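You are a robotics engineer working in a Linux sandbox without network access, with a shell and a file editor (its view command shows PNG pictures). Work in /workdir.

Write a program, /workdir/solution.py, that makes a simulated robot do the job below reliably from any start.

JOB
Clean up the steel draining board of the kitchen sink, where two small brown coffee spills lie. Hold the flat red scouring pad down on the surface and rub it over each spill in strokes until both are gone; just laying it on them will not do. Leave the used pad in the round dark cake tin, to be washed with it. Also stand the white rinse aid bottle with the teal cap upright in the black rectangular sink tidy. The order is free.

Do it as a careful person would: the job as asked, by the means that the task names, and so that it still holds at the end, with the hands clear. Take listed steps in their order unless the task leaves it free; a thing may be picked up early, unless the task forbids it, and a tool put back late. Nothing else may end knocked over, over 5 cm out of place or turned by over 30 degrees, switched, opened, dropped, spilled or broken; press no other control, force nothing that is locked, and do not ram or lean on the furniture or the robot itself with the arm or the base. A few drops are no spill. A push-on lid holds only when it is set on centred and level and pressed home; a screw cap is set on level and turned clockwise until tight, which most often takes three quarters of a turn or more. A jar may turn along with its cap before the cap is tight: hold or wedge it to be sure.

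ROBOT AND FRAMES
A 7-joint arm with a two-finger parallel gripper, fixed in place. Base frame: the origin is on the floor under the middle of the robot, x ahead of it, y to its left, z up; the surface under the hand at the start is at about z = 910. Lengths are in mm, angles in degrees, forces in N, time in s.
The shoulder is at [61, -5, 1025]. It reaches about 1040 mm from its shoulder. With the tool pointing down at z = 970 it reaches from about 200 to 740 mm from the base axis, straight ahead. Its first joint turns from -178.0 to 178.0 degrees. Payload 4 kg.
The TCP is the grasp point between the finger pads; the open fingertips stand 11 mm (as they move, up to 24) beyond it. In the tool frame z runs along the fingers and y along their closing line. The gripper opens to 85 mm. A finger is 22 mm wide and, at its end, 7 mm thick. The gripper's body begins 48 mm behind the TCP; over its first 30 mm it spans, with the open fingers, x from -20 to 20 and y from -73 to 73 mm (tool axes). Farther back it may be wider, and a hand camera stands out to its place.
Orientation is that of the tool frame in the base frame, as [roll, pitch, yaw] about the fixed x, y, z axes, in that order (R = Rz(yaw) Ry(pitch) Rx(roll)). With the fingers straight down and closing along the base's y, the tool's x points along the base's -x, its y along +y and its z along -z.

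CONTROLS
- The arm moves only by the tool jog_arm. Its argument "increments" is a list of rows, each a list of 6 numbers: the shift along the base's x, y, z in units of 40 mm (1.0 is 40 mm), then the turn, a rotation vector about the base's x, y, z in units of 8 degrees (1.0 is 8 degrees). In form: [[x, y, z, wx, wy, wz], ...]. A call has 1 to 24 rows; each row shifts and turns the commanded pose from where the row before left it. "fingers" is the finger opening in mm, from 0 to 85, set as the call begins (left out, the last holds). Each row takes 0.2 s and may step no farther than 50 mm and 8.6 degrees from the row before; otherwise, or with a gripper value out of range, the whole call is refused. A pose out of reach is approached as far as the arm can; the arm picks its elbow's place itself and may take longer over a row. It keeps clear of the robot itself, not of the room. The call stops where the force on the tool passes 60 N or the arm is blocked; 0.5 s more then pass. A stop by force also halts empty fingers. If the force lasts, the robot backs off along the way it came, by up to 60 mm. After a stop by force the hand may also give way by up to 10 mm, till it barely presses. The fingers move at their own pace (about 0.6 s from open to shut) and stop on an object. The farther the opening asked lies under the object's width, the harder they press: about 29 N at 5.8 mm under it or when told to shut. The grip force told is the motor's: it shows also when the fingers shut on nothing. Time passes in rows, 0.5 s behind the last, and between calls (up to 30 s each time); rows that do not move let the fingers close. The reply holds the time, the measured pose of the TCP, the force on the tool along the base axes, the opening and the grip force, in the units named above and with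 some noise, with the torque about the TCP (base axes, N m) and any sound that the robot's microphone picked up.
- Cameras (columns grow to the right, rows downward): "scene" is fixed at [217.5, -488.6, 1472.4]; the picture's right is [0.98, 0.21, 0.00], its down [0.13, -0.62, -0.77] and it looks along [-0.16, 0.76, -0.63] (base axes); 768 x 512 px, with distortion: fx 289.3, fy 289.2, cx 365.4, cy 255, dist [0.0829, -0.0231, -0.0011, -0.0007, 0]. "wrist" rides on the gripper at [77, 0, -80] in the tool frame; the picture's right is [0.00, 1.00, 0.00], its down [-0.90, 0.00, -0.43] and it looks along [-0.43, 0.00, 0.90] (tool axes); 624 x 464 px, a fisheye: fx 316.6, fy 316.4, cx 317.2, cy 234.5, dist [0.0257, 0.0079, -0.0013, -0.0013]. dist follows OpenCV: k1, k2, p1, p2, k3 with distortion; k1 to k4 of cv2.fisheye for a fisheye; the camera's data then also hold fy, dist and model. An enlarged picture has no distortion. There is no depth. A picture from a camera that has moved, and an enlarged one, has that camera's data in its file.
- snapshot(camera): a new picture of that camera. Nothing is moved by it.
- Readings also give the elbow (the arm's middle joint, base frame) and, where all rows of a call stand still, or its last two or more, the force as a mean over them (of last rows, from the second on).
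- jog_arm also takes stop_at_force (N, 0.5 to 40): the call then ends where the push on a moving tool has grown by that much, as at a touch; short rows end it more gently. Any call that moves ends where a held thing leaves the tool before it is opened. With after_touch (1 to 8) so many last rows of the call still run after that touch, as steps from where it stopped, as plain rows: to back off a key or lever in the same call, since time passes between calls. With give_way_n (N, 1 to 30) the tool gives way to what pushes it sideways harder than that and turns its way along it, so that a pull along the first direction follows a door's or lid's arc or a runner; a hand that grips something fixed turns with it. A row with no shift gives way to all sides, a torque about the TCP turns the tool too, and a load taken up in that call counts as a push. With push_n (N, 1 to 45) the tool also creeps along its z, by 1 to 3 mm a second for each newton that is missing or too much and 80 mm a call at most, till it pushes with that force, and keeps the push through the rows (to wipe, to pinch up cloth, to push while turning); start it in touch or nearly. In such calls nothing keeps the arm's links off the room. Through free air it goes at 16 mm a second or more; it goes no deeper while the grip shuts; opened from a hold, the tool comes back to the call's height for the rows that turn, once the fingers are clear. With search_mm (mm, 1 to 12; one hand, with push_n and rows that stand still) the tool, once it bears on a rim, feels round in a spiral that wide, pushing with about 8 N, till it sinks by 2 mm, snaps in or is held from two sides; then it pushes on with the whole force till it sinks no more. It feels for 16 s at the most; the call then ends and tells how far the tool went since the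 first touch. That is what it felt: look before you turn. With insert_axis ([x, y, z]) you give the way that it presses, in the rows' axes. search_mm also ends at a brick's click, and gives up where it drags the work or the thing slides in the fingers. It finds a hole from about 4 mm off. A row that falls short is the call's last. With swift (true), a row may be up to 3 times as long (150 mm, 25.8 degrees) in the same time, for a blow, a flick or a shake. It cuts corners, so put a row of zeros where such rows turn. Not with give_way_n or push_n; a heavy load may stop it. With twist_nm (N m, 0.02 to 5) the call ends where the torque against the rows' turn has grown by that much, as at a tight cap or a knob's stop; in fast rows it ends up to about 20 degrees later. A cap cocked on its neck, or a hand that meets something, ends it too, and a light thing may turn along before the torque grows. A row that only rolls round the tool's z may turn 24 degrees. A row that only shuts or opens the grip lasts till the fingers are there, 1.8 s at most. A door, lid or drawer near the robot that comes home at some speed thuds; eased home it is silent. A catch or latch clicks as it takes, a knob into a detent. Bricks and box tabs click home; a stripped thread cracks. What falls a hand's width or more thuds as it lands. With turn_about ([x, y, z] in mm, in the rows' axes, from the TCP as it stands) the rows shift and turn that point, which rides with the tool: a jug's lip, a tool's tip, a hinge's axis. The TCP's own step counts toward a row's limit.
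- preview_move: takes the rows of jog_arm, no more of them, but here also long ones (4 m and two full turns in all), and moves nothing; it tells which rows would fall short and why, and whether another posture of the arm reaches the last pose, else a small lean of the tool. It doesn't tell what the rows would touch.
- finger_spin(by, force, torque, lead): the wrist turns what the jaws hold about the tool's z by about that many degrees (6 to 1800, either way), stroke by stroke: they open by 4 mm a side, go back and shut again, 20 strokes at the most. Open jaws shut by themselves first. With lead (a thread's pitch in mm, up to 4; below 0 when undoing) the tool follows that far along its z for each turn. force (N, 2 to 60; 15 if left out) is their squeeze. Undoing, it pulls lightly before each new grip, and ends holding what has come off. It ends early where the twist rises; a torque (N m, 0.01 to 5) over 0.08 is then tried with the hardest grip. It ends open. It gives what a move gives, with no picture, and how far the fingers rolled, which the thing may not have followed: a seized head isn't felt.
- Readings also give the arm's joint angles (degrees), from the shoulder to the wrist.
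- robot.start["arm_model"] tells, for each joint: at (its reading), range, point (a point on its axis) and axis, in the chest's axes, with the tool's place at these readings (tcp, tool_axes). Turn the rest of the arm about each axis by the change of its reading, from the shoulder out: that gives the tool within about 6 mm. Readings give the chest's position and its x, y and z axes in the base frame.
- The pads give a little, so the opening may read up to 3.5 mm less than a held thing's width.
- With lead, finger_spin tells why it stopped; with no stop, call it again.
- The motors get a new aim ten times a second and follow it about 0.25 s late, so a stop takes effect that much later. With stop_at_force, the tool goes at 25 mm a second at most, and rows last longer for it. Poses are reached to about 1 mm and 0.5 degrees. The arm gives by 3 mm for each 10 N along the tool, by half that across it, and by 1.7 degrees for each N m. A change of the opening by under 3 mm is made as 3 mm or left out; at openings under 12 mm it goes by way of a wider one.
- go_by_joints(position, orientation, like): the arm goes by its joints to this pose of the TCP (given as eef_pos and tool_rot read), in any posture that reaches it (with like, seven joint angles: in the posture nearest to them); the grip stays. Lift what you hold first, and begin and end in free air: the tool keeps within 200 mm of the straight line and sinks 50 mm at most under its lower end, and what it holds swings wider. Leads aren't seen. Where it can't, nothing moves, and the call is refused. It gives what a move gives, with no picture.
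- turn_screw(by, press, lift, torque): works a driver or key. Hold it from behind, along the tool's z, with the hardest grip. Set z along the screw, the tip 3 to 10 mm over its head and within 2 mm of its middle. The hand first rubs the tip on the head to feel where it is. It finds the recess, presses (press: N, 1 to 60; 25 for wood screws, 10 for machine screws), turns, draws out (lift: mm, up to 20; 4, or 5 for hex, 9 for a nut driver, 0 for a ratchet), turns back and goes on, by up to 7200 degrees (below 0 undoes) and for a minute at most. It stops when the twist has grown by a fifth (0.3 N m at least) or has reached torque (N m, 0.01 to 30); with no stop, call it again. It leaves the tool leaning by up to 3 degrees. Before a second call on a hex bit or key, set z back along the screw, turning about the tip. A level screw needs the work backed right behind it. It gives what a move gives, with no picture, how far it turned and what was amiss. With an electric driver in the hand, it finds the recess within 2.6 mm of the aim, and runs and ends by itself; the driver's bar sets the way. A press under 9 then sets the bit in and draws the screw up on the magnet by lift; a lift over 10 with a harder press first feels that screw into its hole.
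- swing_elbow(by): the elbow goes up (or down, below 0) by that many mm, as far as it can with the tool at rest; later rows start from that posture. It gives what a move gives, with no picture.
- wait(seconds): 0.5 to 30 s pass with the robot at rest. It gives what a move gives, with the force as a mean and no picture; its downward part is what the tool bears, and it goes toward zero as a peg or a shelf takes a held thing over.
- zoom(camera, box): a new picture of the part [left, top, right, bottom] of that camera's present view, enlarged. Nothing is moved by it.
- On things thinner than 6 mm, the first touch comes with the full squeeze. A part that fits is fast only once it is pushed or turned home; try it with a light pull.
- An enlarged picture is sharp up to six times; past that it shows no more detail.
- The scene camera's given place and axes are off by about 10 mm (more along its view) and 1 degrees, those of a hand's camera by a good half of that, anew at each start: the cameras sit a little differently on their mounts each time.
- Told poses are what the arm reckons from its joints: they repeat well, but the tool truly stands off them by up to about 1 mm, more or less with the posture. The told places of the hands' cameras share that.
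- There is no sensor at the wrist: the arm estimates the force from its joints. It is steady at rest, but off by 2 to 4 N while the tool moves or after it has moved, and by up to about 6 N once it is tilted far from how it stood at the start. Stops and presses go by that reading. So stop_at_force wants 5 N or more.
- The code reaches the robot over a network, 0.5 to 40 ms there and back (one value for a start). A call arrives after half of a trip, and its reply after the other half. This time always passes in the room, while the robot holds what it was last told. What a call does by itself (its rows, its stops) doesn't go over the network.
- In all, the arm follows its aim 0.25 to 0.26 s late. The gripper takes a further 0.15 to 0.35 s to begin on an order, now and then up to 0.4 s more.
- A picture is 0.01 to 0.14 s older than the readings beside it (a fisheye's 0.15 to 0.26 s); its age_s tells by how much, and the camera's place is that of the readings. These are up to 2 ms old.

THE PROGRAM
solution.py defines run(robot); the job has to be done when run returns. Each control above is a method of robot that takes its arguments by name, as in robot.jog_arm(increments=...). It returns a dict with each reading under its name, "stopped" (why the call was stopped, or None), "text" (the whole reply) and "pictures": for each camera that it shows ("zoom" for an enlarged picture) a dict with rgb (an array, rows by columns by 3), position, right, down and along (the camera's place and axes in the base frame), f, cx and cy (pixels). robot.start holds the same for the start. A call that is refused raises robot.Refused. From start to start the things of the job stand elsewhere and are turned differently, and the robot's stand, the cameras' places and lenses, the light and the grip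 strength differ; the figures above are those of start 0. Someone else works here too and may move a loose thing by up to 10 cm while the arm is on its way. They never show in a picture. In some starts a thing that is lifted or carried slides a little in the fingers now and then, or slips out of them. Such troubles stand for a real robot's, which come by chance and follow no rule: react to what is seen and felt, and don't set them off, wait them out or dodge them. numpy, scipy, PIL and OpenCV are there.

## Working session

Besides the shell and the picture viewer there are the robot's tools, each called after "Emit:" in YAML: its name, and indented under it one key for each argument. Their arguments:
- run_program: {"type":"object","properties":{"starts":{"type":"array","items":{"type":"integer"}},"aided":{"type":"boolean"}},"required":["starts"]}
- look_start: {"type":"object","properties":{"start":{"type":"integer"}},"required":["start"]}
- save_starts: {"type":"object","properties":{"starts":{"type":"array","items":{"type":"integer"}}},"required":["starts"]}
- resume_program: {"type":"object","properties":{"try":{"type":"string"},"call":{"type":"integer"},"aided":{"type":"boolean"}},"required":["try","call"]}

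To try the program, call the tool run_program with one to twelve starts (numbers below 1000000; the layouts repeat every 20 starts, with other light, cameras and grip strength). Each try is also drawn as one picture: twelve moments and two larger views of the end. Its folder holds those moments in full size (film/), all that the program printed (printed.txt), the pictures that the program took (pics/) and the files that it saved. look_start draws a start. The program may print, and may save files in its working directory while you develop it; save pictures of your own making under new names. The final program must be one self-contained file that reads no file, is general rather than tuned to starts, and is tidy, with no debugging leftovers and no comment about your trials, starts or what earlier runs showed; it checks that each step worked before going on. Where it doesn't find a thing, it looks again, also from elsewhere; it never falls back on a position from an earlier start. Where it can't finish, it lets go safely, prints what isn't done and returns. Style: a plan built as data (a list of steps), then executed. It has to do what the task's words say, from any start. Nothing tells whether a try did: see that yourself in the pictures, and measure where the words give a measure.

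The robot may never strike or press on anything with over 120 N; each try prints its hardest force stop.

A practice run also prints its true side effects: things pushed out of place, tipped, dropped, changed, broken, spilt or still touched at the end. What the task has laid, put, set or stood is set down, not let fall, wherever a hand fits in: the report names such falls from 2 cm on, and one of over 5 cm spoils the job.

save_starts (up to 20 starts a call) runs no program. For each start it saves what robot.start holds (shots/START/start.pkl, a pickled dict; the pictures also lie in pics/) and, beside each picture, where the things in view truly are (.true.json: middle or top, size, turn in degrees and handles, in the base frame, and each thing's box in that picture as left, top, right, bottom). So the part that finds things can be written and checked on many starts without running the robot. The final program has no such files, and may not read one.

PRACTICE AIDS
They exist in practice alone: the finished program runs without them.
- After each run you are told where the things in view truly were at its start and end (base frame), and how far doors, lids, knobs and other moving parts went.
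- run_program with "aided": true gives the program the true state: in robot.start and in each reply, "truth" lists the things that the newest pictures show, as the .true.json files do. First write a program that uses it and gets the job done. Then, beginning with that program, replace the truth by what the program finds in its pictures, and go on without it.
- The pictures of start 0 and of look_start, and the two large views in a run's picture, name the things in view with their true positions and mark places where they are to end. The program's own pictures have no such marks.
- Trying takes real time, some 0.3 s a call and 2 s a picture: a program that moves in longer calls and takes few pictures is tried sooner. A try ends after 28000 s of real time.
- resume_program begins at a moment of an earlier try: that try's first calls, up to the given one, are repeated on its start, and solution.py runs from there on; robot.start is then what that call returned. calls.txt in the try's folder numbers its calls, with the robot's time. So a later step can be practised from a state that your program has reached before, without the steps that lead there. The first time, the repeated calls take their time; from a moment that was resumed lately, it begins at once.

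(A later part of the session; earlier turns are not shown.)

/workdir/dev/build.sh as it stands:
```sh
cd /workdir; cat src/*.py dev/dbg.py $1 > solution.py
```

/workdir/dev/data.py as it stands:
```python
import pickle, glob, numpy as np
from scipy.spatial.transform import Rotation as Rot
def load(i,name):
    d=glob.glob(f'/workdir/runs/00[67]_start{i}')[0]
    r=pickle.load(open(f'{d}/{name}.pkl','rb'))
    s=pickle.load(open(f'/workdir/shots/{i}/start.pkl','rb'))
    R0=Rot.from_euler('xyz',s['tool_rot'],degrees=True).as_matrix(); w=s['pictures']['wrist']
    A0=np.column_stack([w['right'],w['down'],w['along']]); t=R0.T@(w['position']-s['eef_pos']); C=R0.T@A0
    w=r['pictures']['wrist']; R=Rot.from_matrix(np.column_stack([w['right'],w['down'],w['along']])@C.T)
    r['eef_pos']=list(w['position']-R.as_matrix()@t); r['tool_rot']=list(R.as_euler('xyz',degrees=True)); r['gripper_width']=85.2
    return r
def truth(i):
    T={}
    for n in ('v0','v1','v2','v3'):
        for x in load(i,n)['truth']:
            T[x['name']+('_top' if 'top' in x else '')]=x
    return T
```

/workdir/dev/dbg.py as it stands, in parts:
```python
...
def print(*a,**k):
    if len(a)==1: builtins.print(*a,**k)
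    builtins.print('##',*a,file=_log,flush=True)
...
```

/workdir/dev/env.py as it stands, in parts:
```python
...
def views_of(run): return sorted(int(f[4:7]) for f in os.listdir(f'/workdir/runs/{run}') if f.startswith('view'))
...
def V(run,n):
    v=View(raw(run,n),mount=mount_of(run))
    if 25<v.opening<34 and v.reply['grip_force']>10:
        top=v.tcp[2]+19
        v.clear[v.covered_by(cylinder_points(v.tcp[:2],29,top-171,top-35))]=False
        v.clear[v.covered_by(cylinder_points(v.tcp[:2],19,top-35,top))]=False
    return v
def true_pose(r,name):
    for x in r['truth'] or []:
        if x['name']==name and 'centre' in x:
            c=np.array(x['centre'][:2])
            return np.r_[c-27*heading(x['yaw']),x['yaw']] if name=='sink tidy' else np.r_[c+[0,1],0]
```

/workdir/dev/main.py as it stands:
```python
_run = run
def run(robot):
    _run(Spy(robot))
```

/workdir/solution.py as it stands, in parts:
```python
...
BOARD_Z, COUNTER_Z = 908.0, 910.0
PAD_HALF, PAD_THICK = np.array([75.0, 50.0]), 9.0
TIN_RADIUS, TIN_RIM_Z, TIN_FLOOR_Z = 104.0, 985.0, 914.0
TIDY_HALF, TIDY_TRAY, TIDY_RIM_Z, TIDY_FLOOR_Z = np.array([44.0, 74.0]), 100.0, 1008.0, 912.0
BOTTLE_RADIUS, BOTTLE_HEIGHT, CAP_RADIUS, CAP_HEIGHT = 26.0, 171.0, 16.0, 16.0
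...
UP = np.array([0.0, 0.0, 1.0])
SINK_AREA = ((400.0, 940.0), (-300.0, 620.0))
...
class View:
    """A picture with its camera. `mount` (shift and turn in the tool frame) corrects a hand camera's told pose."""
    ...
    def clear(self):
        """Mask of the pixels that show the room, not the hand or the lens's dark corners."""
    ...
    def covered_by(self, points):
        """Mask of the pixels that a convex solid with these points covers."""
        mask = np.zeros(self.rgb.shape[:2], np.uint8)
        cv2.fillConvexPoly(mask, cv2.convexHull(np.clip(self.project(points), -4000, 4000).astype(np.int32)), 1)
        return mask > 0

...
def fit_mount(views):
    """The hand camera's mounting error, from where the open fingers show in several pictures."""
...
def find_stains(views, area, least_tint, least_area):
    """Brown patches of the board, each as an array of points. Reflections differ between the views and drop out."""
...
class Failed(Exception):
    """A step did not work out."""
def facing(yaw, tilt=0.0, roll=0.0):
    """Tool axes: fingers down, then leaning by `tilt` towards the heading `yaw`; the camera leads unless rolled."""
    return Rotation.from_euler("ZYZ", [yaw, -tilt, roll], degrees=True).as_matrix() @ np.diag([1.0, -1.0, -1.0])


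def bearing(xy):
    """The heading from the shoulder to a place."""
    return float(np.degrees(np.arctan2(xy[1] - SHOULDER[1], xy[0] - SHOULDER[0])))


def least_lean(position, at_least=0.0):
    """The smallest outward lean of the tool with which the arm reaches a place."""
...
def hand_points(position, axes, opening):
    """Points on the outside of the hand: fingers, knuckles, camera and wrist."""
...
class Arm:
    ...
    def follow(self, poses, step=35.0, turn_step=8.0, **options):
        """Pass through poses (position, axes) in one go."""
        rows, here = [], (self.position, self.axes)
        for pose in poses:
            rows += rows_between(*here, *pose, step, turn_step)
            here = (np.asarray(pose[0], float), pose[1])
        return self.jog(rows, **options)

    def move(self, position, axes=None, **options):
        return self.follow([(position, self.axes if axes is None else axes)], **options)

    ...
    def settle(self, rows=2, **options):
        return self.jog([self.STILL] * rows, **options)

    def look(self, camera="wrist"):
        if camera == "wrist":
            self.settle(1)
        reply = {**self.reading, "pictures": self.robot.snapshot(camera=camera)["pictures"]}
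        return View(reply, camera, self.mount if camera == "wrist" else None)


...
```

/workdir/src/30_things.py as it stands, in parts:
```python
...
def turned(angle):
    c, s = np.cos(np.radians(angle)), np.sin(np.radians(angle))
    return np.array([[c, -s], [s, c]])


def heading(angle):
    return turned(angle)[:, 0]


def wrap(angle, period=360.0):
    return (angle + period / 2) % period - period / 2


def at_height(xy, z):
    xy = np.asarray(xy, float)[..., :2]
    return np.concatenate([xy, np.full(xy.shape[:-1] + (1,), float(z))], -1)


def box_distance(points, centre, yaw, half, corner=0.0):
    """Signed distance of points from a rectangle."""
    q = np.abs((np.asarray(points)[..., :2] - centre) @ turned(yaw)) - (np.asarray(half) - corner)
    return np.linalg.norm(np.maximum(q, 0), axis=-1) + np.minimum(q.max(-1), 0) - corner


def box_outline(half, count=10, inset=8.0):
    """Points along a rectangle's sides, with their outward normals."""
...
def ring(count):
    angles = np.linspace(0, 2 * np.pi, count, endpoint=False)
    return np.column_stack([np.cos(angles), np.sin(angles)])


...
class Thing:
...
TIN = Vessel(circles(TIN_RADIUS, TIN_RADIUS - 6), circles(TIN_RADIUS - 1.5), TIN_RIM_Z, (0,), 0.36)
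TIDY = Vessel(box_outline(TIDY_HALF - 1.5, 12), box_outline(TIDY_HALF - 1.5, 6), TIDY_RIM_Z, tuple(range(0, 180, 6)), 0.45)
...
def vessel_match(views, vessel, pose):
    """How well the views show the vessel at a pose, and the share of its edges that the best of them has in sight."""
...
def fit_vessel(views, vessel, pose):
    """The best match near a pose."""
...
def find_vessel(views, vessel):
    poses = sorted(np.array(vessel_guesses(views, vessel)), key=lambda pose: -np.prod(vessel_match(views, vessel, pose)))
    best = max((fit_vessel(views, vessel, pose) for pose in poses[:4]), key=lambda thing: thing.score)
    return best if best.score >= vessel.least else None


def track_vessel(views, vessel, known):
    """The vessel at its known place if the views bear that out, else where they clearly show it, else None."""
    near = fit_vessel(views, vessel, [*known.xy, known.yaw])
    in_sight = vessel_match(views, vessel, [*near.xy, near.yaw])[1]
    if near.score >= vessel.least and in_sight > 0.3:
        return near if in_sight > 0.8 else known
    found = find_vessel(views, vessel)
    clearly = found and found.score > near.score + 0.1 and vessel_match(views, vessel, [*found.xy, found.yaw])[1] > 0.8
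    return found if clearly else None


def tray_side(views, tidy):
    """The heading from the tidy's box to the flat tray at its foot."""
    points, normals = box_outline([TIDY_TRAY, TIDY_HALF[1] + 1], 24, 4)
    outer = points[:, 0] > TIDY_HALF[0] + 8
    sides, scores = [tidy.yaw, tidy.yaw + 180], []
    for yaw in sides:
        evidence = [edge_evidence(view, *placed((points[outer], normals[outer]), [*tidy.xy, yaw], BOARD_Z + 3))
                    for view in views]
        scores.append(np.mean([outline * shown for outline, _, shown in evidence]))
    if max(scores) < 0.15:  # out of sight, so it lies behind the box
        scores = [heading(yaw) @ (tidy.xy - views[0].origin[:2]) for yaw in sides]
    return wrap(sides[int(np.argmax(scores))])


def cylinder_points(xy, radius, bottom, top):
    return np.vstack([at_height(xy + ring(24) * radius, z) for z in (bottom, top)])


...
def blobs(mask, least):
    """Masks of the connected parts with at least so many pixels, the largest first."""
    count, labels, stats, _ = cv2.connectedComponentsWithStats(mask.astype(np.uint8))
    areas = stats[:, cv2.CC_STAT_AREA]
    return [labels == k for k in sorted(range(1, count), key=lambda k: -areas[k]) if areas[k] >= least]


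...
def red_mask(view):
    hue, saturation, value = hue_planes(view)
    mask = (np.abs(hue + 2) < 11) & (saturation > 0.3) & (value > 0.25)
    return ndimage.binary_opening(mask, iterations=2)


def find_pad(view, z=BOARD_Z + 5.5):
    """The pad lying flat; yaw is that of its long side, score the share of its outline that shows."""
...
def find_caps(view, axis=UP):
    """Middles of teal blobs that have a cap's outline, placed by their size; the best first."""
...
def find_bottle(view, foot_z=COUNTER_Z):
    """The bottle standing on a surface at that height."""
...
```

```bash
cd /workdir; python - <<'E'
import re
p='src/30_things.py'; s=open(p).read()
s=s.replace('''    clearly = found and found.score > near.score + 0.1 and vessel_match(views, vessel, [*found.xy, found.yaw])[1] > 0.8
    return found if clearly else None
''','''    if found and found.score > near.score + 0.1 and vessel_match(views, vessel, [*found.xy, found.yaw])[1] > 0.8:
        return Thing(found.xy, known.yaw + wrap(found.yaw - known.yaw, 180), found.z, found.score)
    return None
''')
open(p,'w').write(s)
E
cat > dev/t15.py <<'E'
exec(open('/workdir/dev/env.py').read())
from multiprocessing import Pool
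def job(run):
    ns=views_of(run); out=[]
    for n in ns:
        if n>60: break
        v=V(run,n)
        if v.opening<34 and v.tcp[1]<200 or v.tcp[2]>1140 and v.tcp[1]<200 and n>12:
            tp=true_pose(v.reply,'sink tidy')
            if tp is None: continue
            k=Thing(tp[:2]+[3,-2],tp[2]+1)
            near=fit_vessel([v],TIDY,[*k.xy,k.yaw]); sight=vessel_match([v],TIDY,[*near.xy,near.yaw])[1]
            r=track_vessel([v],TIDY,k)
            k2=Thing(tp[:2]+70*heading(n*77.),tp[2]); r2=track_vessel([v],TIDY,k2)
            f=lambda r,k: 'None' if r is None else 'known' if r is k else str(r.xy-tp[:2])
            out.append(f'{run} {n} tcp-tidy {np.r_[v.tcp[:2]-tp[:2],v.tcp[2]].round()} w {v.opening:.0f} s {near.score:.2f} sight {sight:.2f} -> {f(r,k)} | moved -> {f(r2,k2)}')
    return '\n'.join(out)
runs=[os.path.basename(d) for d in sorted(glob.glob('/workdir/runs/012_*'))]
with Pool(2) as p: print('\n'.join(p.map(job,runs)))
E
python dev/t15.py; grep -h -E "^(spills|stains)" runs/012_*/printed.txt | sed 's/array//g' | cut -c1-200 | head -60
```

```text
012_start1 32 tcp-tidy [-160.   -3. 1095.] w 31 s 0.71 sight 1.00 -> [ 0.4 -0.7] | moved -> [ 0.3 -0.8]
012_start1 35 tcp-tidy [-159.   -2. 1190.] w 31 s 0.71 sight 1.00 -> [ 0.4 -0.7] | moved -> [ 0.4 -0.9]
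012_start1 38 tcp-tidy [   1.   -5. 1190.] w 31 s 0.41 sight 0.12 -> None | moved -> None
012_start1 42 tcp-tidy [   2.   -5. 1064.] w 31 s 0.63 sight 0.40 -> known | moved -> None
012_start1 46 tcp-tidy [   2.   -4. 1153.] w 70 s 0.64 sight 0.52 -> known | moved -> None
012_start10 32 tcp-tidy [-222.    1. 1093.] w 31 s 0.49 sight 1.00 -> [-3.5  1.8] | moved -> [-3.5  1.8]
012_start10 35 tcp-tidy [-222.   -1. 1190.] w 31 s 0.49 sight 1.00 -> [-3.7 -1.6] | moved -> [-3.6 -1.2]
012_start10 38 tcp-tidy [ -36.  -21. 1189.] w 31 s 0.48 sight 0.19 -> None | moved -> None
012_start10 59 tcp-tidy [-173.  -88. 1190.] w 85 s 0.54 sight 1.00 -> [-3.2 -2.3] | moved -> [-3.  -2.1]
012_start13 32 tcp-tidy [-177.    5. 1095.] w 31 s 0.58 sight 1.00 -> [-1.4  1.4] | moved -> [-1.1  1.7]
012_start13 35 tcp-tidy [-177.    4. 1190.] w 31 s 0.58 sight 1.00 -> [-1.3  2.7] | moved -> None
012_start13 38 tcp-tidy [  38.  -14. 1190.] w 31 s 0.00 sight 0.00 -> None | moved -> None
012_start13 42 tcp-tidy [  38.  -12. 1065.] w 31 s 0.27 sight 0.08 -> None | moved -> None
012_start13 46 tcp-tidy [  37.  -12. 1154.] w 70 s 0.60 sight 0.46 -> known | moved -> None
012_start13 49 tcp-tidy [-307.  -33. 1170.] w 85 s 0.41 sight 0.31 -> None | moved -> None
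012_start13 52 tcp-tidy [-308.   78. 1170.] w 85 s 0.59 sight 0.33 -> known | moved -> None
012_start16 32 tcp-tidy [-164.   -3. 1094.] w 31 s 0.58 sight 1.00 -> [-0.6  0.8] | moved -> [-0.5  1.1]
012_start16 35 tcp-tidy [-164.   -1. 1190.] w 31 s 0.66 sight 1.00 -> [-0.5  1.3] | moved -> [-0.4  1. ]
012_start16 38 tcp-tidy [ -12.   -3. 1190.] w 31 s 0.62 sight 0.35 -> known | moved -> None
012_start16 42 tcp-tidy [ -12.   -4. 1064.] w 31 s 0.59 sight 0.46 -> known | moved -> None
012_start16 46 tcp-tidy [ -13.   -3. 1154.] w 70 s 0.69 sight 0.67 -> known | moved -> None
012_start17 32 tcp-tidy [-164.   -2. 1095.] w 31 s 0.56 sight 1.00 -> [-4.   0.9] | moved -> [-4.2  1.1]
012_start17 35 tcp-tidy [-164.   -1. 1190.] w 31 s 0.62 sight 1.00 -> [-3.7  0. ] | moved -> [-3.8  0.2]
012_start17 38 tcp-tidy [  -1.   -0. 1190.] w 31 s 0.17 sight 0.04 -> None | moved -> None
012_start17 42 tcp-tidy [  -1.   -1. 1064.] w 31 s 0.64 sight 0.40 -> known | moved -> None
012_start17 46 tcp-tidy [  -1.   -1. 1154.] w 70 s 0.60 sight 0.31 -> known | moved -> None
012_start19 33 tcp-tidy [-221.   -2. 1095.] w 30 s 0.53 sight 1.00 -> [-2.4 -1.9] | moved -> [-2.2  1. ]
012_start19 36 tcp-tidy [-221.   -2. 1189.] w 30 s 0.58 sight 1.00 -> [-1.6 -1.6] | moved -> [-1.8 -1.9]
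012_start19 39 tcp-tidy [   1.   -1. 1190.] w 30 s 0.40 sight 0.12 -> None | moved -> None
012_start19 43 tcp-tidy [   2.   -1. 1065.] w 30 s 0.61 sight 0.44 -> known | moved -> None
012_start19 47 tcp-tidy [   0.    0. 1155.] w 70 s 0.69 sight 0.46 -> known | moved -> None
012_start2 32 tcp-tidy [-162.   -1. 1094.] w 31 s 0.65 sight 1.00 -> [0.6 2.2] | moved -> [0.5 2.4]
012_start2 35 tcp-tidy [-162.   -1. 1190.] w 31 s 0.63 sight 1.00 -> [4.3 2.4] | moved -> [4.5 2.7]
012_start2 38 tcp-tidy [   6.    3. 1190.] w 31 s 0.00 sight 0.00 -> None | moved -> None
012_start2 42 tcp-tidy [   5.    3. 1064.] w 31 s 0.57 sight 0.25 -> None | moved -> None
012_start2 46 tcp-tidy [   5.    3. 1154.] w 70 s 0.59 sight 0.29 -> None | moved -> None
012_start3 33 tcp-tidy [-184.    1. 1094.] w 31 s 0.60 sight 1.00 -> [0.4 1.1] | moved -> [0.2 1. ]
012_start3 36 tcp-tidy [-185.    1. 1190.] w 31 s 0.61 sight 1.00 -> [0.3 1.1] | moved -> [0.4 1.1]
012_start3 39 tcp-tidy [   3.    1. 1189.] w 31 s 0.30 sight 0.08 -> None | moved -> None
012_start3 43 tcp-tidy [   3.    1. 1064.] w 31 s 0.64 sight 0.42 -> known | moved -> None
012_start3 47 tcp-tidy [   3.    1. 1154.] w 69 s 0.68 sight 0.44 -> known | moved -> None
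012_start3 50 tcp-tidy [-265.  -18. 1170.] w 85 s 0.48 sight 0.46 -> known | moved -> None
012_start3 53 tcp-tidy [-265.  103. 1170.] w 85 s 0.62 sight 0.50 -> known | moved -> None
012_start5 33 tcp-tidy [-174.    1. 1095.] w 31 s 0.52 sight 1.00 -> [-1.6 -0.8] | moved -> [-1.7 -0.8]
012_start5 36 tcp-tidy [-174.   -0. 1190.] w 31 s 0.62 sight 1.00 -> [-0.2 -0.3] | moved -> [-0.3 -0.4]
012_start5 39 tcp-tidy [   3.   -0. 1190.] w 31 s 0.00 sight 0.00 -> None | moved -> None
012_start5 43 tcp-tidy [   2.   -1. 1065.] w 31 s 0.48 sight 0.21 -> None | moved -> None
012_start5 47 tcp-tidy [   2.   -2. 1155.] w 70 s 0.58 sight 0.31 -> known | moved -> None
012_start5 50 tcp-tidy [-305.  -20. 1170.] w 85 s 0.36 sight 0.33 -> None | moved -> None
012_start5 53 tcp-tidy [-305.  106. 1170.] w 85 s 0.54 sight 0.35 -> known | moved -> None
012_start6 32 tcp-tidy [-161.   -0. 1094.] w 31 s 0.71 sight 1.00 -> [ 0.3 -1.8] | moved -> [ 0.4 -1.6]
012_start6 35 tcp-tidy [-162.   -0. 1190.] w 31 s 0.69 sight 1.00 -> [ 1.  -2.3] | moved -> [ 1.  -2.2]
012_start6 38 tcp-tidy [ -11.   -2. 1189.] w 31 s 0.63 sight 0.33 -> known | moved -> None
012_start6 42 tcp-tidy [ -11.   -0. 1064.] w 31 s 0.65 sight 0.44 -> known | moved -> None
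012_start6 46 tcp-tidy [ -11.   -0. 1154.] w 70 s 0.66 sight 0.58 -> known | moved -> None
012_start6 49 tcp-tidy [-282.  -21. 1170.] w 85 s 0.54 sight 0.46 -> known | moved -> None
012_start6 52 tcp-tidy [-282.   98. 1170.] w 85 s 0.60 sight 0.50 -> known | moved -> None
012_start8 33 tcp-tidy [-177.   -3. 1094.] w 30 s 0.70 sight 1.00 -> [-0.7  0.4] | moved -> [-0.8  0.4]
012_start8 36 tcp-tidy [-178.   -3. 1190.] w 30 s 0.67 sight 1.00 -> [ 0.2 -0.4] | moved -> [ 0.2 -0.1]
012_start8 39 tcp-tidy [   4.   -1. 1190.] w 30 s 0.40 sight 0.12 -> None | moved -> None
012_start8 43 tcp-tidy [   4.   -1. 1065.] w 30 s 0.61 sight 0.38 -> known | moved -> None
012_start8 47 tcp-tidy [   3.   -1. 1154.] w 70 s 0.59 sight 0.58 -> known | moved -> None
012_start8 50 tcp-tidy [-256.  -21. 1170.] w 85 s 0.56 sight 0.54 -> known | moved -> None
012_start8 53 tcp-tidy [-257.   98. 1170.] w 85 s 0.68 sight 0.56 -> known | moved -> [-45.5  -0.5]
012_start9 33 tcp-tidy [-177.    2. 1094.] w 30 s 0.61 sight 1.00 -> [1.2 1.8] | moved -> [1.2 1.7]
012_start9 36 tcp-tidy [-177.    1. 1190.] w 30 s 0.59 sight 1.00 -> [1.4 1.8] | moved -> [1.4 1.8]
012_start9 39 tcp-tidy [  39.    4. 1190.] w 30 s 0.00 sight 0.00 -> None | moved -> None
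012_start9 43 tcp-tidy [  38.    4. 1064.] w 30 s 0.13 sight 0.04 -> None | moved -> None
012_start9 47 tcp-tidy [  38.    5. 1153.] w 70 s 0.63 sight 0.40 -> known | moved -> None
spills [(([510. , 282.3]), ([560. , 320.3])), (([454. ,  36.3]), ([474. , 102.3]))] <504.1,207.0 yaw 0 s 0.85>
stains [(([454. , -25.7]), ([548. , 102.3]), 5924), (([506. , 278.3]), ([564. , 324.3]), 2092), (([454. , -35.7]), ([502. ,  -5.7]), 908)] <493.8,185.9 yaw 89 s 1.00>
spills [(([510. , 282.3]), ([560. , 320.3])), (([454. ,  36.3]), ([474. , 102.3]))] <465.8,188.4 yaw -84 s 0.82>
stains [(([506. , 278.3]), ([564. , 324.3]), 2112), (([530. , -21.7]), ([552. ,  32.3]), 908)] <489.1,185.4 yaw -88 s 1.00>
spills [(([510. , 282.3]), ([560. , 320.3])), (([454. ,  36.3]), ([474. , 102.3]))] <542.5,177.2 yaw 89 s 1.00>
stains [] <498.2,181.2 yaw 88 s 1.00>
spills [(([560. , 278.5]), ([616. , 324.5])), (([558. ,  20.5]), ([616. ,  62.5]))] <574.6,128.3 yaw 65 s 1.00>
stains [(([552. , 276.5]), ([614. , 326.5]), 2396), (([556. ,  18.5]), ([622. ,  68.5]), 1900)] <559.9,167.2 yaw 86 s 1.00>
stains [] <563.5,170.4 yaw -87 s 1.00>
spills [(([560. , 282.1]), ([620. , 330.1])), (([588. ,  24.1]), ([616. ,  70.1]))] <560.4,121.4 yaw 75 s 1.00>
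stains [(([552. , 280.1]), ([616. , 330.1]), 2404), (([558. ,  18.1]), ([624. ,  74.1]), 1920)] <588.1,175.0 yaw 89 s 1.00>
stains [] <592.4,176.3 yaw 89 s 1.00>
spills [(([562., 233.]), ([620., 279.])), (([578., -31.]), ([614.,  19.]))] <556.1,79.1 yaw -3 s 1.00>
stains [(([556., -33.]), ([622.,  27.]), 3028), (([556., 229.]), ([616., 279.]), 2460)] <554.9,124.2 yaw -89 s 1.00>
stains [(([596., 231.]), ([622., 279.]), 960)] <553.4,124.5 yaw 88 s 1.00>
stains [] <560.9,123.4 yaw 87 s 1.00>
spills [(([506. , 178.1]), ([566. , 226.1])), (([ 490. , -107.9]), ([512. , -73.9]))] <476.8,14.9 yaw 90 s 0.70>
spills [(([506. , 178.1]), ([566. , 226.1])), (([ 490. , -107.9]), ([512. , -73.9]))] <477.3,14.1 yaw 89 s 0.85>
spills [(([506. , 178.1]), ([566. , 226.1])), (([ 490. , -107.9]), ([512. , -73.9]))] <477.4,13.0 yaw 89 s 0.85>
spills [(([486. , -81.8]), ([518. , -27.8])), (([528. , 174.2]), ([552. , 182.2]))] <478.5,59.3 yaw -89 s 0.90>
stains [(([504. , 174.2]), ([568. , 224.2]), 2360), (([484. , -83.8]), ([538. , -21.8]), 1924), (([540. , -63.8]), ([564. , -41.8]), 440), (([538. , -29.8]), ([550. , -17.8]), 92)] <505.4,61.4 yaw -90
stains [] <515.2,64.9 yaw -87 s 1.00>
spills [(([514. , 231.5]), ([574. , 279.5])), (([490. , -34.5]), ([538. ,  27.5]))] <441.1,76.6 yaw 2 s 0.65>
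stains [(([486. , -40.5]), ([544. ,  37.5]), 3428), (([508. , 229.5]), ([570. , 279.5]), 2356), (([536. ,  49.5]), ([544. ,  59.5]), 72)] <476.5,126.7 yaw 88 s 1.00>
spills [(([514. , 231.5]), ([574. , 279.5])), (([490. , -34.5]), ([538. ,  27.5]))] <455.0,155.6 yaw -89 s 0.78>
stains [(([514. , -44.5]), ([574. ,  35.5]), 2972), (([508. , 231.5]), ([570. , 279.5]), 2384)] <498.7,129.1 yaw -90 s 1.00>
stains [(([558. , -16.5]), ([572. ,  11.5]), 372)] <506.1,127.5 yaw 90 s 1.00>
stains [] <502.0,133.1 yaw -85 s 1.00>
spills [(([512. , -25.5]), ([568. ,  24.5])), (([508. , 228.5]), ([570. , 278.5]))] <509.9,79.6 yaw 0 s 1.00>
stains [(([500. , -81.5]), ([582. , -33.5]), 2636), (([504. , 226.5]), ([566. , 276.5]), 2440)] <529.8,127.4 yaw -90 s 1.00>
stains [] <533.7,128.5 yaw -90 s 1.00>
spills [(([564. , -25.5]), ([616. ,  22.5])), (([564. , 230.5]), ([620. , 278.5]))] <565.5,91.6 yaw -19 s 1.00>
stains [(([560. , -27.5]), ([618. ,  28.5]), 2664), (([554. , 228.5]), ([616. , 276.5]), 2392)] <542.4,128.7 yaw 89 s 1.00>
stains [(([596. , 230.5]), ([618. , 276.5]), 908)] <546.5,120.7 yaw 90 s 1.00>
stains [] <552.6,125.5 yaw 90 s 1.00>
spills [(([564. ,  23.1]), ([618. ,  71.1])), (([562. , 277.1]), ([622. , 325.1]))] <561.9,128.1 yaw 0 s 1.00>
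stains [(([556. , 277.1]), ([618. , 327.1]), 2492), (([552. , -38.9]), ([626. ,  -6.9]), 1376)] <545.7,174.1 yaw 89 s 1.00>
stains [(([596. , 279.1]), ([618. , 327.1]), 924)] <556.1,183.9 yaw 90 s 1.00>
stains [] <556.2,172.5 yaw 89 s 1.00>
spills [(([512. ,  22.5]), ([568. ,  72.5])), (([508. , 278.5]), ([570. , 326.5]))] <510.0,128.3 yaw 0 s 1.00>
stains [(([510. ,  20.5]), ([570. ,  76.5]), 2684), (([504. , 276.5]), ([566. , 326.5]), 2500)] <526.5,174.0 yaw 89 s 1.00>
stains [] <533.3,175.3 yaw 88 s 1.00>
spills [(([510. , 179.7]), ([570. , 225.7]))] <385.1,39.0 yaw -11 s 0.47>
stains [(([512. , 179.7]), ([568. , 229.7]), 2220)] <523.1,91.2 yaw -87 s 1.00>
stains [] <535.5,87.8 yaw -82 s 1.00>
```

```bash
cd /workdir; cp src/60_job.py dev/60_job_old.py; python - <<'E'
p='src/30_things.py'; s=open(p).read()
a=s.index('def track_vessel'); b=s.index('def tray_side')
s=s[:a]+'''def track_vessel(views, vessel, known):
    """The vessel at its known place if the views bear that out, else where they clearly show it, else None."""
    def in_sight(thing):
        return vessel_match(views, vessel, [*thing.xy, thing.yaw])[1]

    near = fit_vessel(views, vessel, [*known.xy, known.yaw])
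    if in_sight(near) < 0.6:
        return None
    if near.score >= vessel.least:
        return near if in_sight(near) > 0.8 else known
    found = find_vessel(views, vessel)
    if found and found.score > near.score + 0.1 and in_sight(found) > 0.8:
        return Thing(found.xy, known.yaw + wrap(found.yaw - known.yaw, 180), found.z, found.score)
    return None


'''+s[b:]
open(p,'w').write(s)
E
cat > src/60_job.py <<'E'


# ---------------------------------------------------------------- the job

TRAVEL_Z = 1135.0                  # the TCP clears everything on the counter at this height
GRIP_HEIGHT = 152.0                # of the TCP over the bottle's foot: the fingers take the cap and neck
LOW_FOOT_Z = COUNTER_Z + 32        # the bottle's foot on its way over the counter
HIGH_FOOT_Z = TIDY_RIM_Z + 30      # and over the rims
RUB_YAW = -90.0                    # the hand over the pad: fingers one behind the other, camera to the right
RUB_OPENING, RUB_FORCE, RUB_STROKES = 50.0, 10.0, 7
PINCH_OFFSET, PINCH_FORCE = 17.0, 12.0

OVERVIEW = (np.array([560.0, 140.0, 1220.0]), facing(0, 25))
SINK_VIEWS = [OVERVIEW, ([650, 30, 1190], facing(0, 25)), ([640, 240, 1190], facing(15, 25))]
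SPARE_SINK_VIEWS = [([480, -60, 1230], facing(-10, 35)), ([480, 300, 1230], facing(10, 35))]
COUNTER_VIEWS = [([330, 330, 1200], facing(52, 48)), ([540, 400, 1200], facing(42, 45)),
                 ([330, 520, 1200], facing(65, 40)), ([170, 380, 1200], facing(78, 45))]


class Job:
    """What is known of the things, and the actions and checks that the plan is made of."""

    def __init__(self, robot):
        self.arm = Arm(robot)
        self.tin = self.tidy = self.bottle = self.pad = None
        self.spills, self.stains, self.soiled_area = [], None, None
        self.bottle_lean, self.cap_in_hand = 42.0, None
        self.trail = []  # the poses passed with a thing in the fingers, from where it was taken

    # ---- looking round

    def rise(self, z=TRAVEL_Z):
        for _ in range(3):
            if self.arm.position[2] < z - 5:
                self.arm.move(at_height(self.arm.position, z))

    def look_from(self, position, axes):
        self.arm.move(position, axes, fingers=85)
        return self.arm.look()

    def unfold(self):
        """Bring the hand over the sink with its camera leading, so that the last joint can turn both ways."""
        arm = self.arm
        arm.move(at_height(arm.position, 1230), fingers=85)
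        angles = Rotation.from_matrix(OVERVIEW[1]).as_euler("xyz", degrees=True)
        arm.reading = arm.robot.go_by_joints(position=OVERVIEW[0].tolist(), orientation=angles.tolist(),
                                             like=[-15, 15, 0, 70, 0, 70, -15])
        if np.linalg.norm(arm.position - OVERVIEW[0]) > 20:
            raise Failed("the hand did not get over the sink")

    def survey(self):
        """Calibrate the hand camera, then find the tin and the tidy."""
        views = [self.look_from(*pose) for pose in SINK_VIEWS]
        self.arm.mount = fit_mount(views)[0]
        views = [View(view.reply, mount=self.arm.mount) for view in views]
        for spare in [None] + SPARE_SINK_VIEWS:
            views += [self.look_from(*spare)] if spare else []
            self.tin = self.tin or find_vessel(views[-3:], TIN)
            self.tidy = self.tidy or find_vessel(views[-3:], TIDY)
            print("survey", self.tin, self.tidy)
            if self.vessels_known():
                self.tidy.yaw = tray_side(views, self.tidy)
                return
        raise Failed("the cake tin or the sink tidy is not to be seen")

    def vessels_known(self):
        return bool(self.tin and self.tidy)

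    def track_vessels(self, views):
        """Follow the tin and the tidy in case they have been moved; whether each of them showed."""
        tin, tidy = track_vessel(views, TIN, self.tin), track_vessel(views, TIDY, self.tidy)
        print("track", tin, tidy)
        self.tin, self.tidy = tin or self.tin, tidy or self.tidy
        return bool(tin), bool(tidy)

    def clearance(self, points):
        """The least distance of the points from the tin, the tidy, its tray and the standing bottle."""
        xy, z, tidy = points[:, :2], points[:, 2], self.tidy
        tray = tidy.xy + heading(tidy.yaw) * TIDY_TRAY / 2
        prisms = [(np.linalg.norm(xy - self.tin.xy, axis=1) - TIN_RADIUS, TIN_RIM_Z),
                  (box_distance(xy, tidy.xy, tidy.yaw, TIDY_HALF), TIDY_RIM_Z),
                  (box_distance(xy, tray, tidy.yaw, [TIDY_TRAY / 2, TIDY_HALF[1] + 1]), TIDY_FLOOR_Z + 8)]
        if self.bottle:
            prisms.append((np.linalg.norm(xy - self.bottle.xy, axis=1) - BOTTLE_RADIUS, self.bottle.z + BOTTLE_HEIGHT))
        return min(np.maximum(beside, z - top).min() for beside, top in prisms)

    # ---- carrying

    def take(self, least, most, **options):
        """Shut the fingers on a thing of about that width."""
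        arm = self.arm
        arm.settle(6, fingers=0, **options)
        self.trail = [(arm.position, arm.axes)]
        if not least < arm.opening < most:
            raise Failed("the fingers did not get hold of it")

    def carry(self, poses, **options):
        """Move with a thing in the fingers, which must still be there afterwards."""
        stopped = self.arm.follow(poses, **options)
        if stopped or self.arm.opening < 0.8:
            raise Failed(f"the carrying broke off: {stopped or 'the fingers are empty'}")
        self.trail += poses

    def release(self, opening):
        self.arm.settle(4, fingers=opening)
        self.trail = []

    def let_go(self):
        """Take what is still held back the way it came and set it down; then lift the hand."""
        arm = self.arm
        arm.settle(3)
        if self.trail and arm.opening > 0.8:
            arm.follow(self.trail[:0:-1], step=25)
            arm.move(self.trail[0][0] - 12 * UP, self.trail[0][1], step=4, stop_at_force=5)
            self.release(min(arm.opening + 40, 85))
        self.trail = []
        self.rise()

    # ---- the bottle

    def bottle_pose(self, xy, foot_z):
        return at_height(xy, foot_z + GRIP_HEIGHT), facing(bearing(xy), self.bottle_lean)

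    def seek_bottle(self):
        self.rise()
        for pose in COUNTER_VIEWS + SINK_VIEWS[::-1] + SPARE_SINK_VIEWS:
            self.bottle = find_bottle(self.look_from(*pose))
            if self.bottle:
                return
        raise Failed("the bottle is not to be seen")

    def grip_bottle(self):
        """Come down over the cap in stages, checking its place at each, and shut the fingers on it."""
        arm = self.arm
        for _ in range(4):
            self.bottle_lean = max(least_lean(at_height(xy, z + GRIP_HEIGHT), 42.0) for xy, z in
                                   ((self.bottle.xy, COUNTER_Z + 130), (self.tidy.xy, HIGH_FOOT_Z)))
            for height, leeway in ((130, 25), (50, 12), (0, 3.5)):
                aim = self.bottle
                gently = {} if height else {"stop_at_force": 8}
                stopped = arm.move(*self.bottle_pose(aim.xy, aim.z + height), **gently)
                self.bottle = find_bottle(arm.look())
                print("bottle", height, self.bottle)
                if stopped or not self.bottle or np.linalg.norm(self.bottle.xy - aim.xy) > leeway:
                    break
            else:
                self.bottle = None
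                self.take(2 * CAP_RADIUS - 8, 2 * CAP_RADIUS + 5)
                self.cap_in_hand = self.cap_offset(arm.look())
                return
            self.rise(aim.z + GRIP_HEIGHT + 130)
            self.bottle = self.bottle or find_bottle(arm.look())
            if not self.bottle:
                self.seek_bottle()
        raise Failed("the hand did not get round the cap")

    def cap_offset(self, view):
        """The cap's middle in the tool frame."""
        caps = [(cap - view.tcp) @ view.tool for cap in find_caps(view)]
        print("caps", caps)
        return next((cap for cap in caps if np.linalg.norm(cap) < 45), None)

    def look_past_bottle(self):
        view = self.arm.look()
        top = view.tcp[2] - GRIP_HEIGHT + BOTTLE_HEIGHT
        view.clear[view.covered_by(cylinder_points(view.tcp[:2], BOTTLE_RADIUS + 3, top - BOTTLE_HEIGHT, top - 35))] = False
        view.clear[view.covered_by(cylinder_points(view.tcp[:2], CAP_RADIUS + 3, top - 35, top))] = False
        return view

    def carry_bottle(self):
        """Take the bottle along a lane before the tin and the tidy, low over the counter where that is free."""
        start = self.arm.position[:2]
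        lane = min(self.tin.xy[0] - TIN_RADIUS, self.tidy.xy[0] - 90) - BOTTLE_RADIUS - 45
        legs = [np.linspace(start, [lane, start[1]], 6), np.linspace([lane, start[1]], [lane, self.tidy.xy[1]], 6)]
        free = self.clearance(at_height(np.vstack(legs), LOW_FOOT_Z)) > BOTTLE_RADIUS + 15
        foot_z = LOW_FOOT_Z if free else HIGH_FOOT_Z
        self.carry([self.bottle_pose(start, foot_z)], step=10)
        self.cap_offset(self.arm.look())
        for leg in legs:
            self.carry([self.bottle_pose(xy, foot_z) for xy in leg[1:]], step=30)

    def lower_bottle(self):
        """Lower the bottle into the middle of the tidy; whether it came to stand on the floor."""
        arm, xy = self.arm, self.tidy.xy
        self.carry([self.bottle_pose(xy, HIGH_FOOT_Z)], step=25)
        self.cap_offset(arm.look())
        stopped = arm.move(*self.bottle_pose(xy, TIDY_FLOOR_Z + 25), stop_at_force=7)
        stopped = stopped or arm.move(*self.bottle_pose(xy, TIDY_FLOOR_Z - 12), step=3, stop_at_force=5)
        print("foot", arm.position[2] - GRIP_HEIGHT, stopped)
        return bool(stopped) and arm.position[2] - GRIP_HEIGHT < TIDY_FLOOR_Z + 40

    def stand_bottle(self):
        """Make sure of the tidy's place from the lane, then stand the bottle in it and let go."""
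        arm, lane = self.arm, self.arm.position[:2]
        for aside in ([0, 0], [-20, 50], [-20, -50]):
            self.carry([self.bottle_pose(lane + aside, HIGH_FOOT_Z)], step=25)
            view = self.look_past_bottle()
            self.cap_offset(view)
            if self.track_vessels([view])[1]:
                if self.lower_bottle():
                    self.release(70)
                    arm.shift(90 * UP, step=20)
                    return
                self.carry([self.bottle_pose(arm.position[:2], HIGH_FOOT_Z)], step=15)
        raise Failed("the bottle did not come to stand on the tidy's floor")

    def bottle_in_tidy(self):
        """Whether the cap shows at an upright bottle's height, well inside the tidy's rim."""
        self.rise()
        for pose in [(at_height(self.tidy.xy - [130, 0], 1190), facing(0, 35))] + SINK_VIEWS:
            view = self.look_from(*pose)
            self.track_vessels([view])
            self.bottle = find_bottle(view, TIDY_FLOOR_Z)
            print("bottle", self.bottle)
            if self.bottle:
                return box_distance(self.bottle.xy, self.tidy.xy, self.tidy.yaw, TIDY_HALF) < -BOTTLE_RADIUS / 2
        return False

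    # ---- the pad

    def rub_clearance(self, xy, tool_yaw, pad_yaw, opening=RUB_OPENING):
        """The room left round the hand and the pad, with the hand pressing on the pad's middle."""
        hand = hand_points(at_height(xy, BOARD_Z + 25), facing(tool_yaw), opening)
        pad = at_height(box_outline(PAD_HALF, 6, 0)[0] @ turned(pad_yaw).T + xy, BOARD_Z)
        return self.clearance(hand), self.clearance(pad)

    def seek_pad(self):
        self.rise()
        for pose in SINK_VIEWS + SPARE_SINK_VIEWS:
            self.pad = find_pad(self.look_from(*pose))
            if self.pad and self.clearance(at_height([self.pad.xy], BOARD_Z)) > 25:
                return
        raise Failed("the pad is not to be seen lying free")

    def touch_pad(self, grasp, opening, force):
        """Set the fingertips on the pad, checking its place on the way; `grasp` gives the hand's xy and yaw for it."""
        arm = self.arm
        for _ in range(4):
            xy, yaw = grasp(self.pad)
            if arm.position[2] > 1040 or np.linalg.norm(arm.position[:2] - xy) > 40 or abs(arm.yaw - yaw) > 15:
                self.rise()
                arm.move(at_height(xy, TRAVEL_Z), facing(yaw), fingers=opening)
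            for z, leeway in ((1030, 25), (962, 10), (None, 8)):
                aim = self.pad
                if z:
                    blocked = arm.move(at_height(xy, z), facing(yaw), fingers=opening)
                else:
                    blocked = not arm.move(at_height(xy, BOARD_Z), facing(yaw), step=4, stop_at_force=5)
                self.pad = find_pad(arm.look())
                print("pad", z, self.pad)
                if blocked or not self.pad:
                    break
                shift, turn = self.pad.xy - aim.xy, wrap(self.pad.yaw - aim.yaw, 180)
                if np.linalg.norm(shift) > leeway or abs(turn) > leeway:
                    break
                xy, yaw = xy + shift, yaw + turn
            else:
                arm.settle(4, push_n=force)
                return
            self.rise()
            self.pad = find_pad(arm.look())
            if not self.pad:
                self.seek_pad()
        raise Failed("the fingers did not get onto the pad")

    def slide_pad(self, stations):
        """Drag the pressed pad through places (xy, tool yaw)."""
        z = self.arm.position[2]
        stopped = self.arm.follow([(at_height(xy, z), facing(yaw)) for xy, yaw in stations],
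                                  step=20, turn_step=5, push_n=RUB_FORCE)
        if stopped:
            raise Failed(f"the rubbing broke off: {stopped}")

    def seek_spills(self):
        """Find the spills, as far as the pad lets them show. They lie before the tin and the tidy."""
        self.rise()
        xs, ys = np.transpose([self.tin.xy, self.tidy.xy])
        (near, _), (right, left) = area = (SINK_AREA[0][0] + 20, xs.max()), (ys.min() - 170, ys.max() + 110)
        views = [self.look_from([near + 50, y, 1170], facing(0, 25)) for y in np.linspace(right + 150, left - 150, 3)]
        self.track_vessels(views)
        self.spills = self.spills or find_stains(views, area, 0.35, 200)[:2]
        self.pad = find_pad(views[1])
        print("spills", [(s.min(0), s.max(0)) for s in self.spills], self.pad)
        if not self.spills:
            raise Failed("no spill is to be seen")
        if not self.pad or self.clearance(at_height([self.pad.xy], BOARD_Z)) < 25:
            self.seek_pad()
        if self.soiled_area is None:
            spots = np.vstack(self.spills + [self.pad.xy + ring(4) * PAD_HALF.min()])
            self.soiled_area = np.transpose([spots.min(0), spots.max(0)])

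    def parking_place(self):
        """A place for the pad between the spills."""
        middles = [(spill.min(0) + spill.max(0)) / 2 for spill in self.spills] or [self.pad.xy]
        x, y = np.mean(middles, 0)
        y = y if len(middles) > 1 else (self.tin.xy[1] + self.tidy.xy[1]) / 2
        places = [np.array([x - back, y]) for back in range(10, 60, 5)]
        return max(places, key=lambda xy: min(20, *self.rub_clearance(xy, RUB_YAW, 90, 85)))

    def parking_route(self, pad, first_yaws):
        """The roomiest stations (xy, tool yaw) that bring the pad to its parking place, long side along the board."""
        park, least_turn = self.parking_place(), wrap(90 - pad.yaw, 180)
        routes = []
        for first_yaw, turn, back in itertools.product(first_yaws, least_turn + np.array([0, -180, 180]), range(0, 70, 10)):
            last_yaw, pivot = first_yaw + turn, park - [back, 0]
            if abs(turn) > 125 or not -155 < last_yaw < 20:
                continue
            corner = np.array([min(pad.xy[0], pivot[0]), pad.xy[1]])
            route = [(pad.xy, first_yaw), (corner, first_yaw), (pivot, first_yaw), (pivot, last_yaw), (park, last_yaw)]
            states = [np.r_[xy, yaw] for xy, yaw in route]
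            hand, edge = np.array([self.rub_clearance(state[:2], state[2], pad.yaw + state[2] - first_yaw)
                                   for a, b in zip(states, states[1:]) for state in np.linspace(a, b, 6)]).T
            room = min(hand.min(), 20) + min(edge.min(), 15) + min(edge[12:].min(), 18)
            effort = back + abs(turn) + (abs(first_yaw - RUB_YAW) + abs(last_yaw - RUB_YAW)) / 2
            routes.append((room - effort / 50, route))
        if not routes:
            raise Failed("the wrist cannot turn the pad from here")
        print("route", max(routes, key=lambda route: route[0]))
        return max(routes, key=lambda route: route[0])[1]

    def park_pad(self):
        """Slide the pad between the spills and turn it along the board, unless it lies so already."""
        arm = self.arm
        for _ in range(3):
            if np.linalg.norm(self.pad.xy - self.parking_place()) < 15 and abs(wrap(self.pad.yaw - 90, 180)) < 12:
                return
            self.touch_pad(lambda pad: self.parking_route(pad, range(-135, -20, 22))[0], RUB_OPENING, RUB_FORCE)
            self.slide_pad(self.parking_route(Thing(arm.position[:2], self.pad.yaw), [arm.yaw])[1:])
            self.rise(1030)
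            self.pad = find_pad(arm.look())
            if not self.pad:
                self.seek_pad()
        raise Failed("the pad did not follow the fingers")

    def inspect_board(self):
        """Look closely for brown on the board, also where the pad may have smeared it."""
        self.rise()
        (near, far), (right, left) = self.soiled_area
        near = max(near, far - 80)
        area = (near - 70, far + 40), (right - 110, left + 90)
        views = [self.look_from([near - 40, y, 1120], facing(0, 25)) for y in np.linspace(right + 30, left - 30, 3)]
        self.stains = find_stains(views, area, 0.12, 60)
        self.pad = find_pad(views[1]) or self.pad
        print("stains", [(s.min(0), s.max(0), len(s) * 4) for s in self.stains], self.pad)

    def scour(self):
        """Rub to and fro over each stain, then slide the pad back between them."""
        park, (right, left) = self.parking_place(), self.soiled_area[1]
        self.touch_pad(lambda pad: (pad.xy, RUB_YAW + wrap(pad.yaw - RUB_YAW, 180)), RUB_OPENING, RUB_FORCE)
        for stain in self.stains:
            x, y = (stain.min(0) + stain.max(0)) / 2
            outward = 1 if y > park[1] else -1
            outer = np.clip(y + 25 * outward, right - 50, left + 50)
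            ends = (outer - 85 * outward, outer)
            sweep = np.linspace(park[1], outer, 8)
            lane = max((x - back for back in range(0, 45, 3)),
                       key=lambda x: min(12, *(min(self.rub_clearance([x, y], RUB_YAW, 90)) for y in sweep)))
            print("lane", lane, x, ends)
            self.slide_pad([([lane, y], RUB_YAW) for y in (park[1], *ends * RUB_STROKES, park[1])])
            pad = find_pad(self.arm.look())
            print("pad", pad, self.arm.position)
            if not pad or np.linalg.norm(pad.xy - self.arm.position[:2]) > 25:
                raise Failed("the pad did not follow the fingers")
        self.slide_pad([(park, RUB_YAW)])

    def clean_board(self):
        self.inspect_board()
        for _ in range(3):
            if self.stains:
                self.park_pad()
                self.scour()
                self.inspect_board()

    def board_clean(self):
        return self.stains == []

    def pinch_pad(self):
        """One finger presses on the pad, the other takes its near edge, and they fold it up between them."""
        def grasp(pad):
            yaw = RUB_YAW + wrap(pad.yaw - RUB_YAW, 180)
            return pad.xy - heading(yaw + 90) * PINCH_OFFSET, yaw

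        arm = self.arm
        self.touch_pad(grasp, 85, PINCH_FORCE)
        self.take(0.8, 4 * PAD_THICK, push_n=PINCH_FORCE)
        self.carry([(arm.position + 40 * UP, arm.axes)], step=10)
        print("pinch", arm.opening)

    def tin_pose(self, back, z):
        """The hand over the tin, so far short of its middle, leaning as little as the reach allows."""
        course = bearing(self.tin.xy)
        position = at_height(self.tin.xy - heading(course) * back, z)
        return position, facing(course, least_lean(position, 12.0), RUB_YAW)

    def carry_pad(self):
        arm = self.arm
        self.carry([(at_height(arm.position, 1020), arm.axes)], step=15)
        arm.look()
        before = self.tin_pose(TIN_RADIUS + 110, 1020)
        self.carry([before, (at_height(before[0], 1100), before[1])], step=25)
        self.track_vessels([arm.look()])
        self.carry([self.tin_pose(30, 1100)], step=25)

    def lay_pad(self):
        arm = self.arm
        self.carry([self.tin_pose(30, 1010)], step=15)
        arm.look()
        arm.move(*self.tin_pose(30, TIN_FLOOR_Z + 30), stop_at_force=8)
        if arm.position[2] > TIN_FLOOR_Z + 55:
            raise Failed("the pad did not get down into the tin")
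        self.release(40)
        arm.look()
        arm.follow([self.tin_pose(30, 1010), self.tin_pose(30, TRAVEL_Z)], step=15)

    def pad_in_tin(self):
        """Whether all the red of the pad shows within the tin's rim."""
        self.rise()
        view = self.look_from(at_height(self.tin.xy - [90, 0], 1170), facing(0, 30))
        self.track_vessels([view])
        red = blobs(red_mask(view) & view.clear, 1500)
        inside = view.covered_by(cylinder_points(self.tin.xy, TIN_RADIUS, TIN_RIM_Z, TIN_RIM_Z))
        print("in tin", [((r & inside).sum(), r.sum()) for r in red])
        return any((blob & inside).sum() > 0.97 * blob.sum() for blob in red[:1])

    def withdraw(self):
        self.rise()
        self.arm.move(*OVERVIEW, fingers=85)

    def hand_clear(self):
        return self.arm.position[2] > TRAVEL_Z - 10


# ---------------------------------------------------------------- the plan

@dataclass
class Step:
    goal: str
    actions: list           # run in order
    reached: callable       # tells whether the goal holds
    tries: int = 4
    vital: bool = False     # nothing can follow without it
    look_first: bool = False


def build_plan(job):
    bottle_actions = [job.seek_bottle, job.grip_bottle, job.carry_bottle, job.stand_bottle]
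    return [
        Step("find the cake tin and the sink tidy", [job.unfold, job.survey], job.vessels_known, tries=2, vital=True),
        Step("stand the rinse aid bottle in the sink tidy", bottle_actions, job.bottle_in_tidy),
        Step("scour the spills off the draining board", [job.seek_spills, job.park_pad, job.clean_board], job.board_clean),
        Step("leave the pad in the cake tin",
             [job.seek_pad, job.park_pad, job.pinch_pad, job.carry_pad, job.lay_pad], job.pad_in_tin),
        Step("have the bottle still standing in the tidy", bottle_actions, job.bottle_in_tidy, tries=1, look_first=True),
        Step("draw the hand back", [job.withdraw], job.hand_clear, tries=2),
    ]


def carry_out(step, job, errors):
    """Run a step's actions, and again from the first until its goal holds; whether it does."""
    if step.look_first and step.reached():
        return True
    for _ in range(step.tries):
        try:
            for action in step.actions:
                action()
        except errors as error:
            print(f"Trying to {step.goal}: {error}")
            job.let_go()
        if step.reached():
            return True
    return False


def run(robot):
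    job = Job(robot)
    plan, undone = build_plan(job), []
    for index, step in enumerate(plan):
        if not carry_out(step, job, (Failed, robot.Refused)):
            undone += plan[index:] if step.vital else [step]
            if step.vital:
                break
    print("\n".join(f"Not done: {step.goal}" for step in undone) or "The job is done.")
E
sh dev/build.sh dev/main.py; python -m pyflakes solution.py 2>&1 | head; python -c "import ast;ast.parse(open('solution.py').read())"
```

```text
python3.13: No module named pyflakes
```

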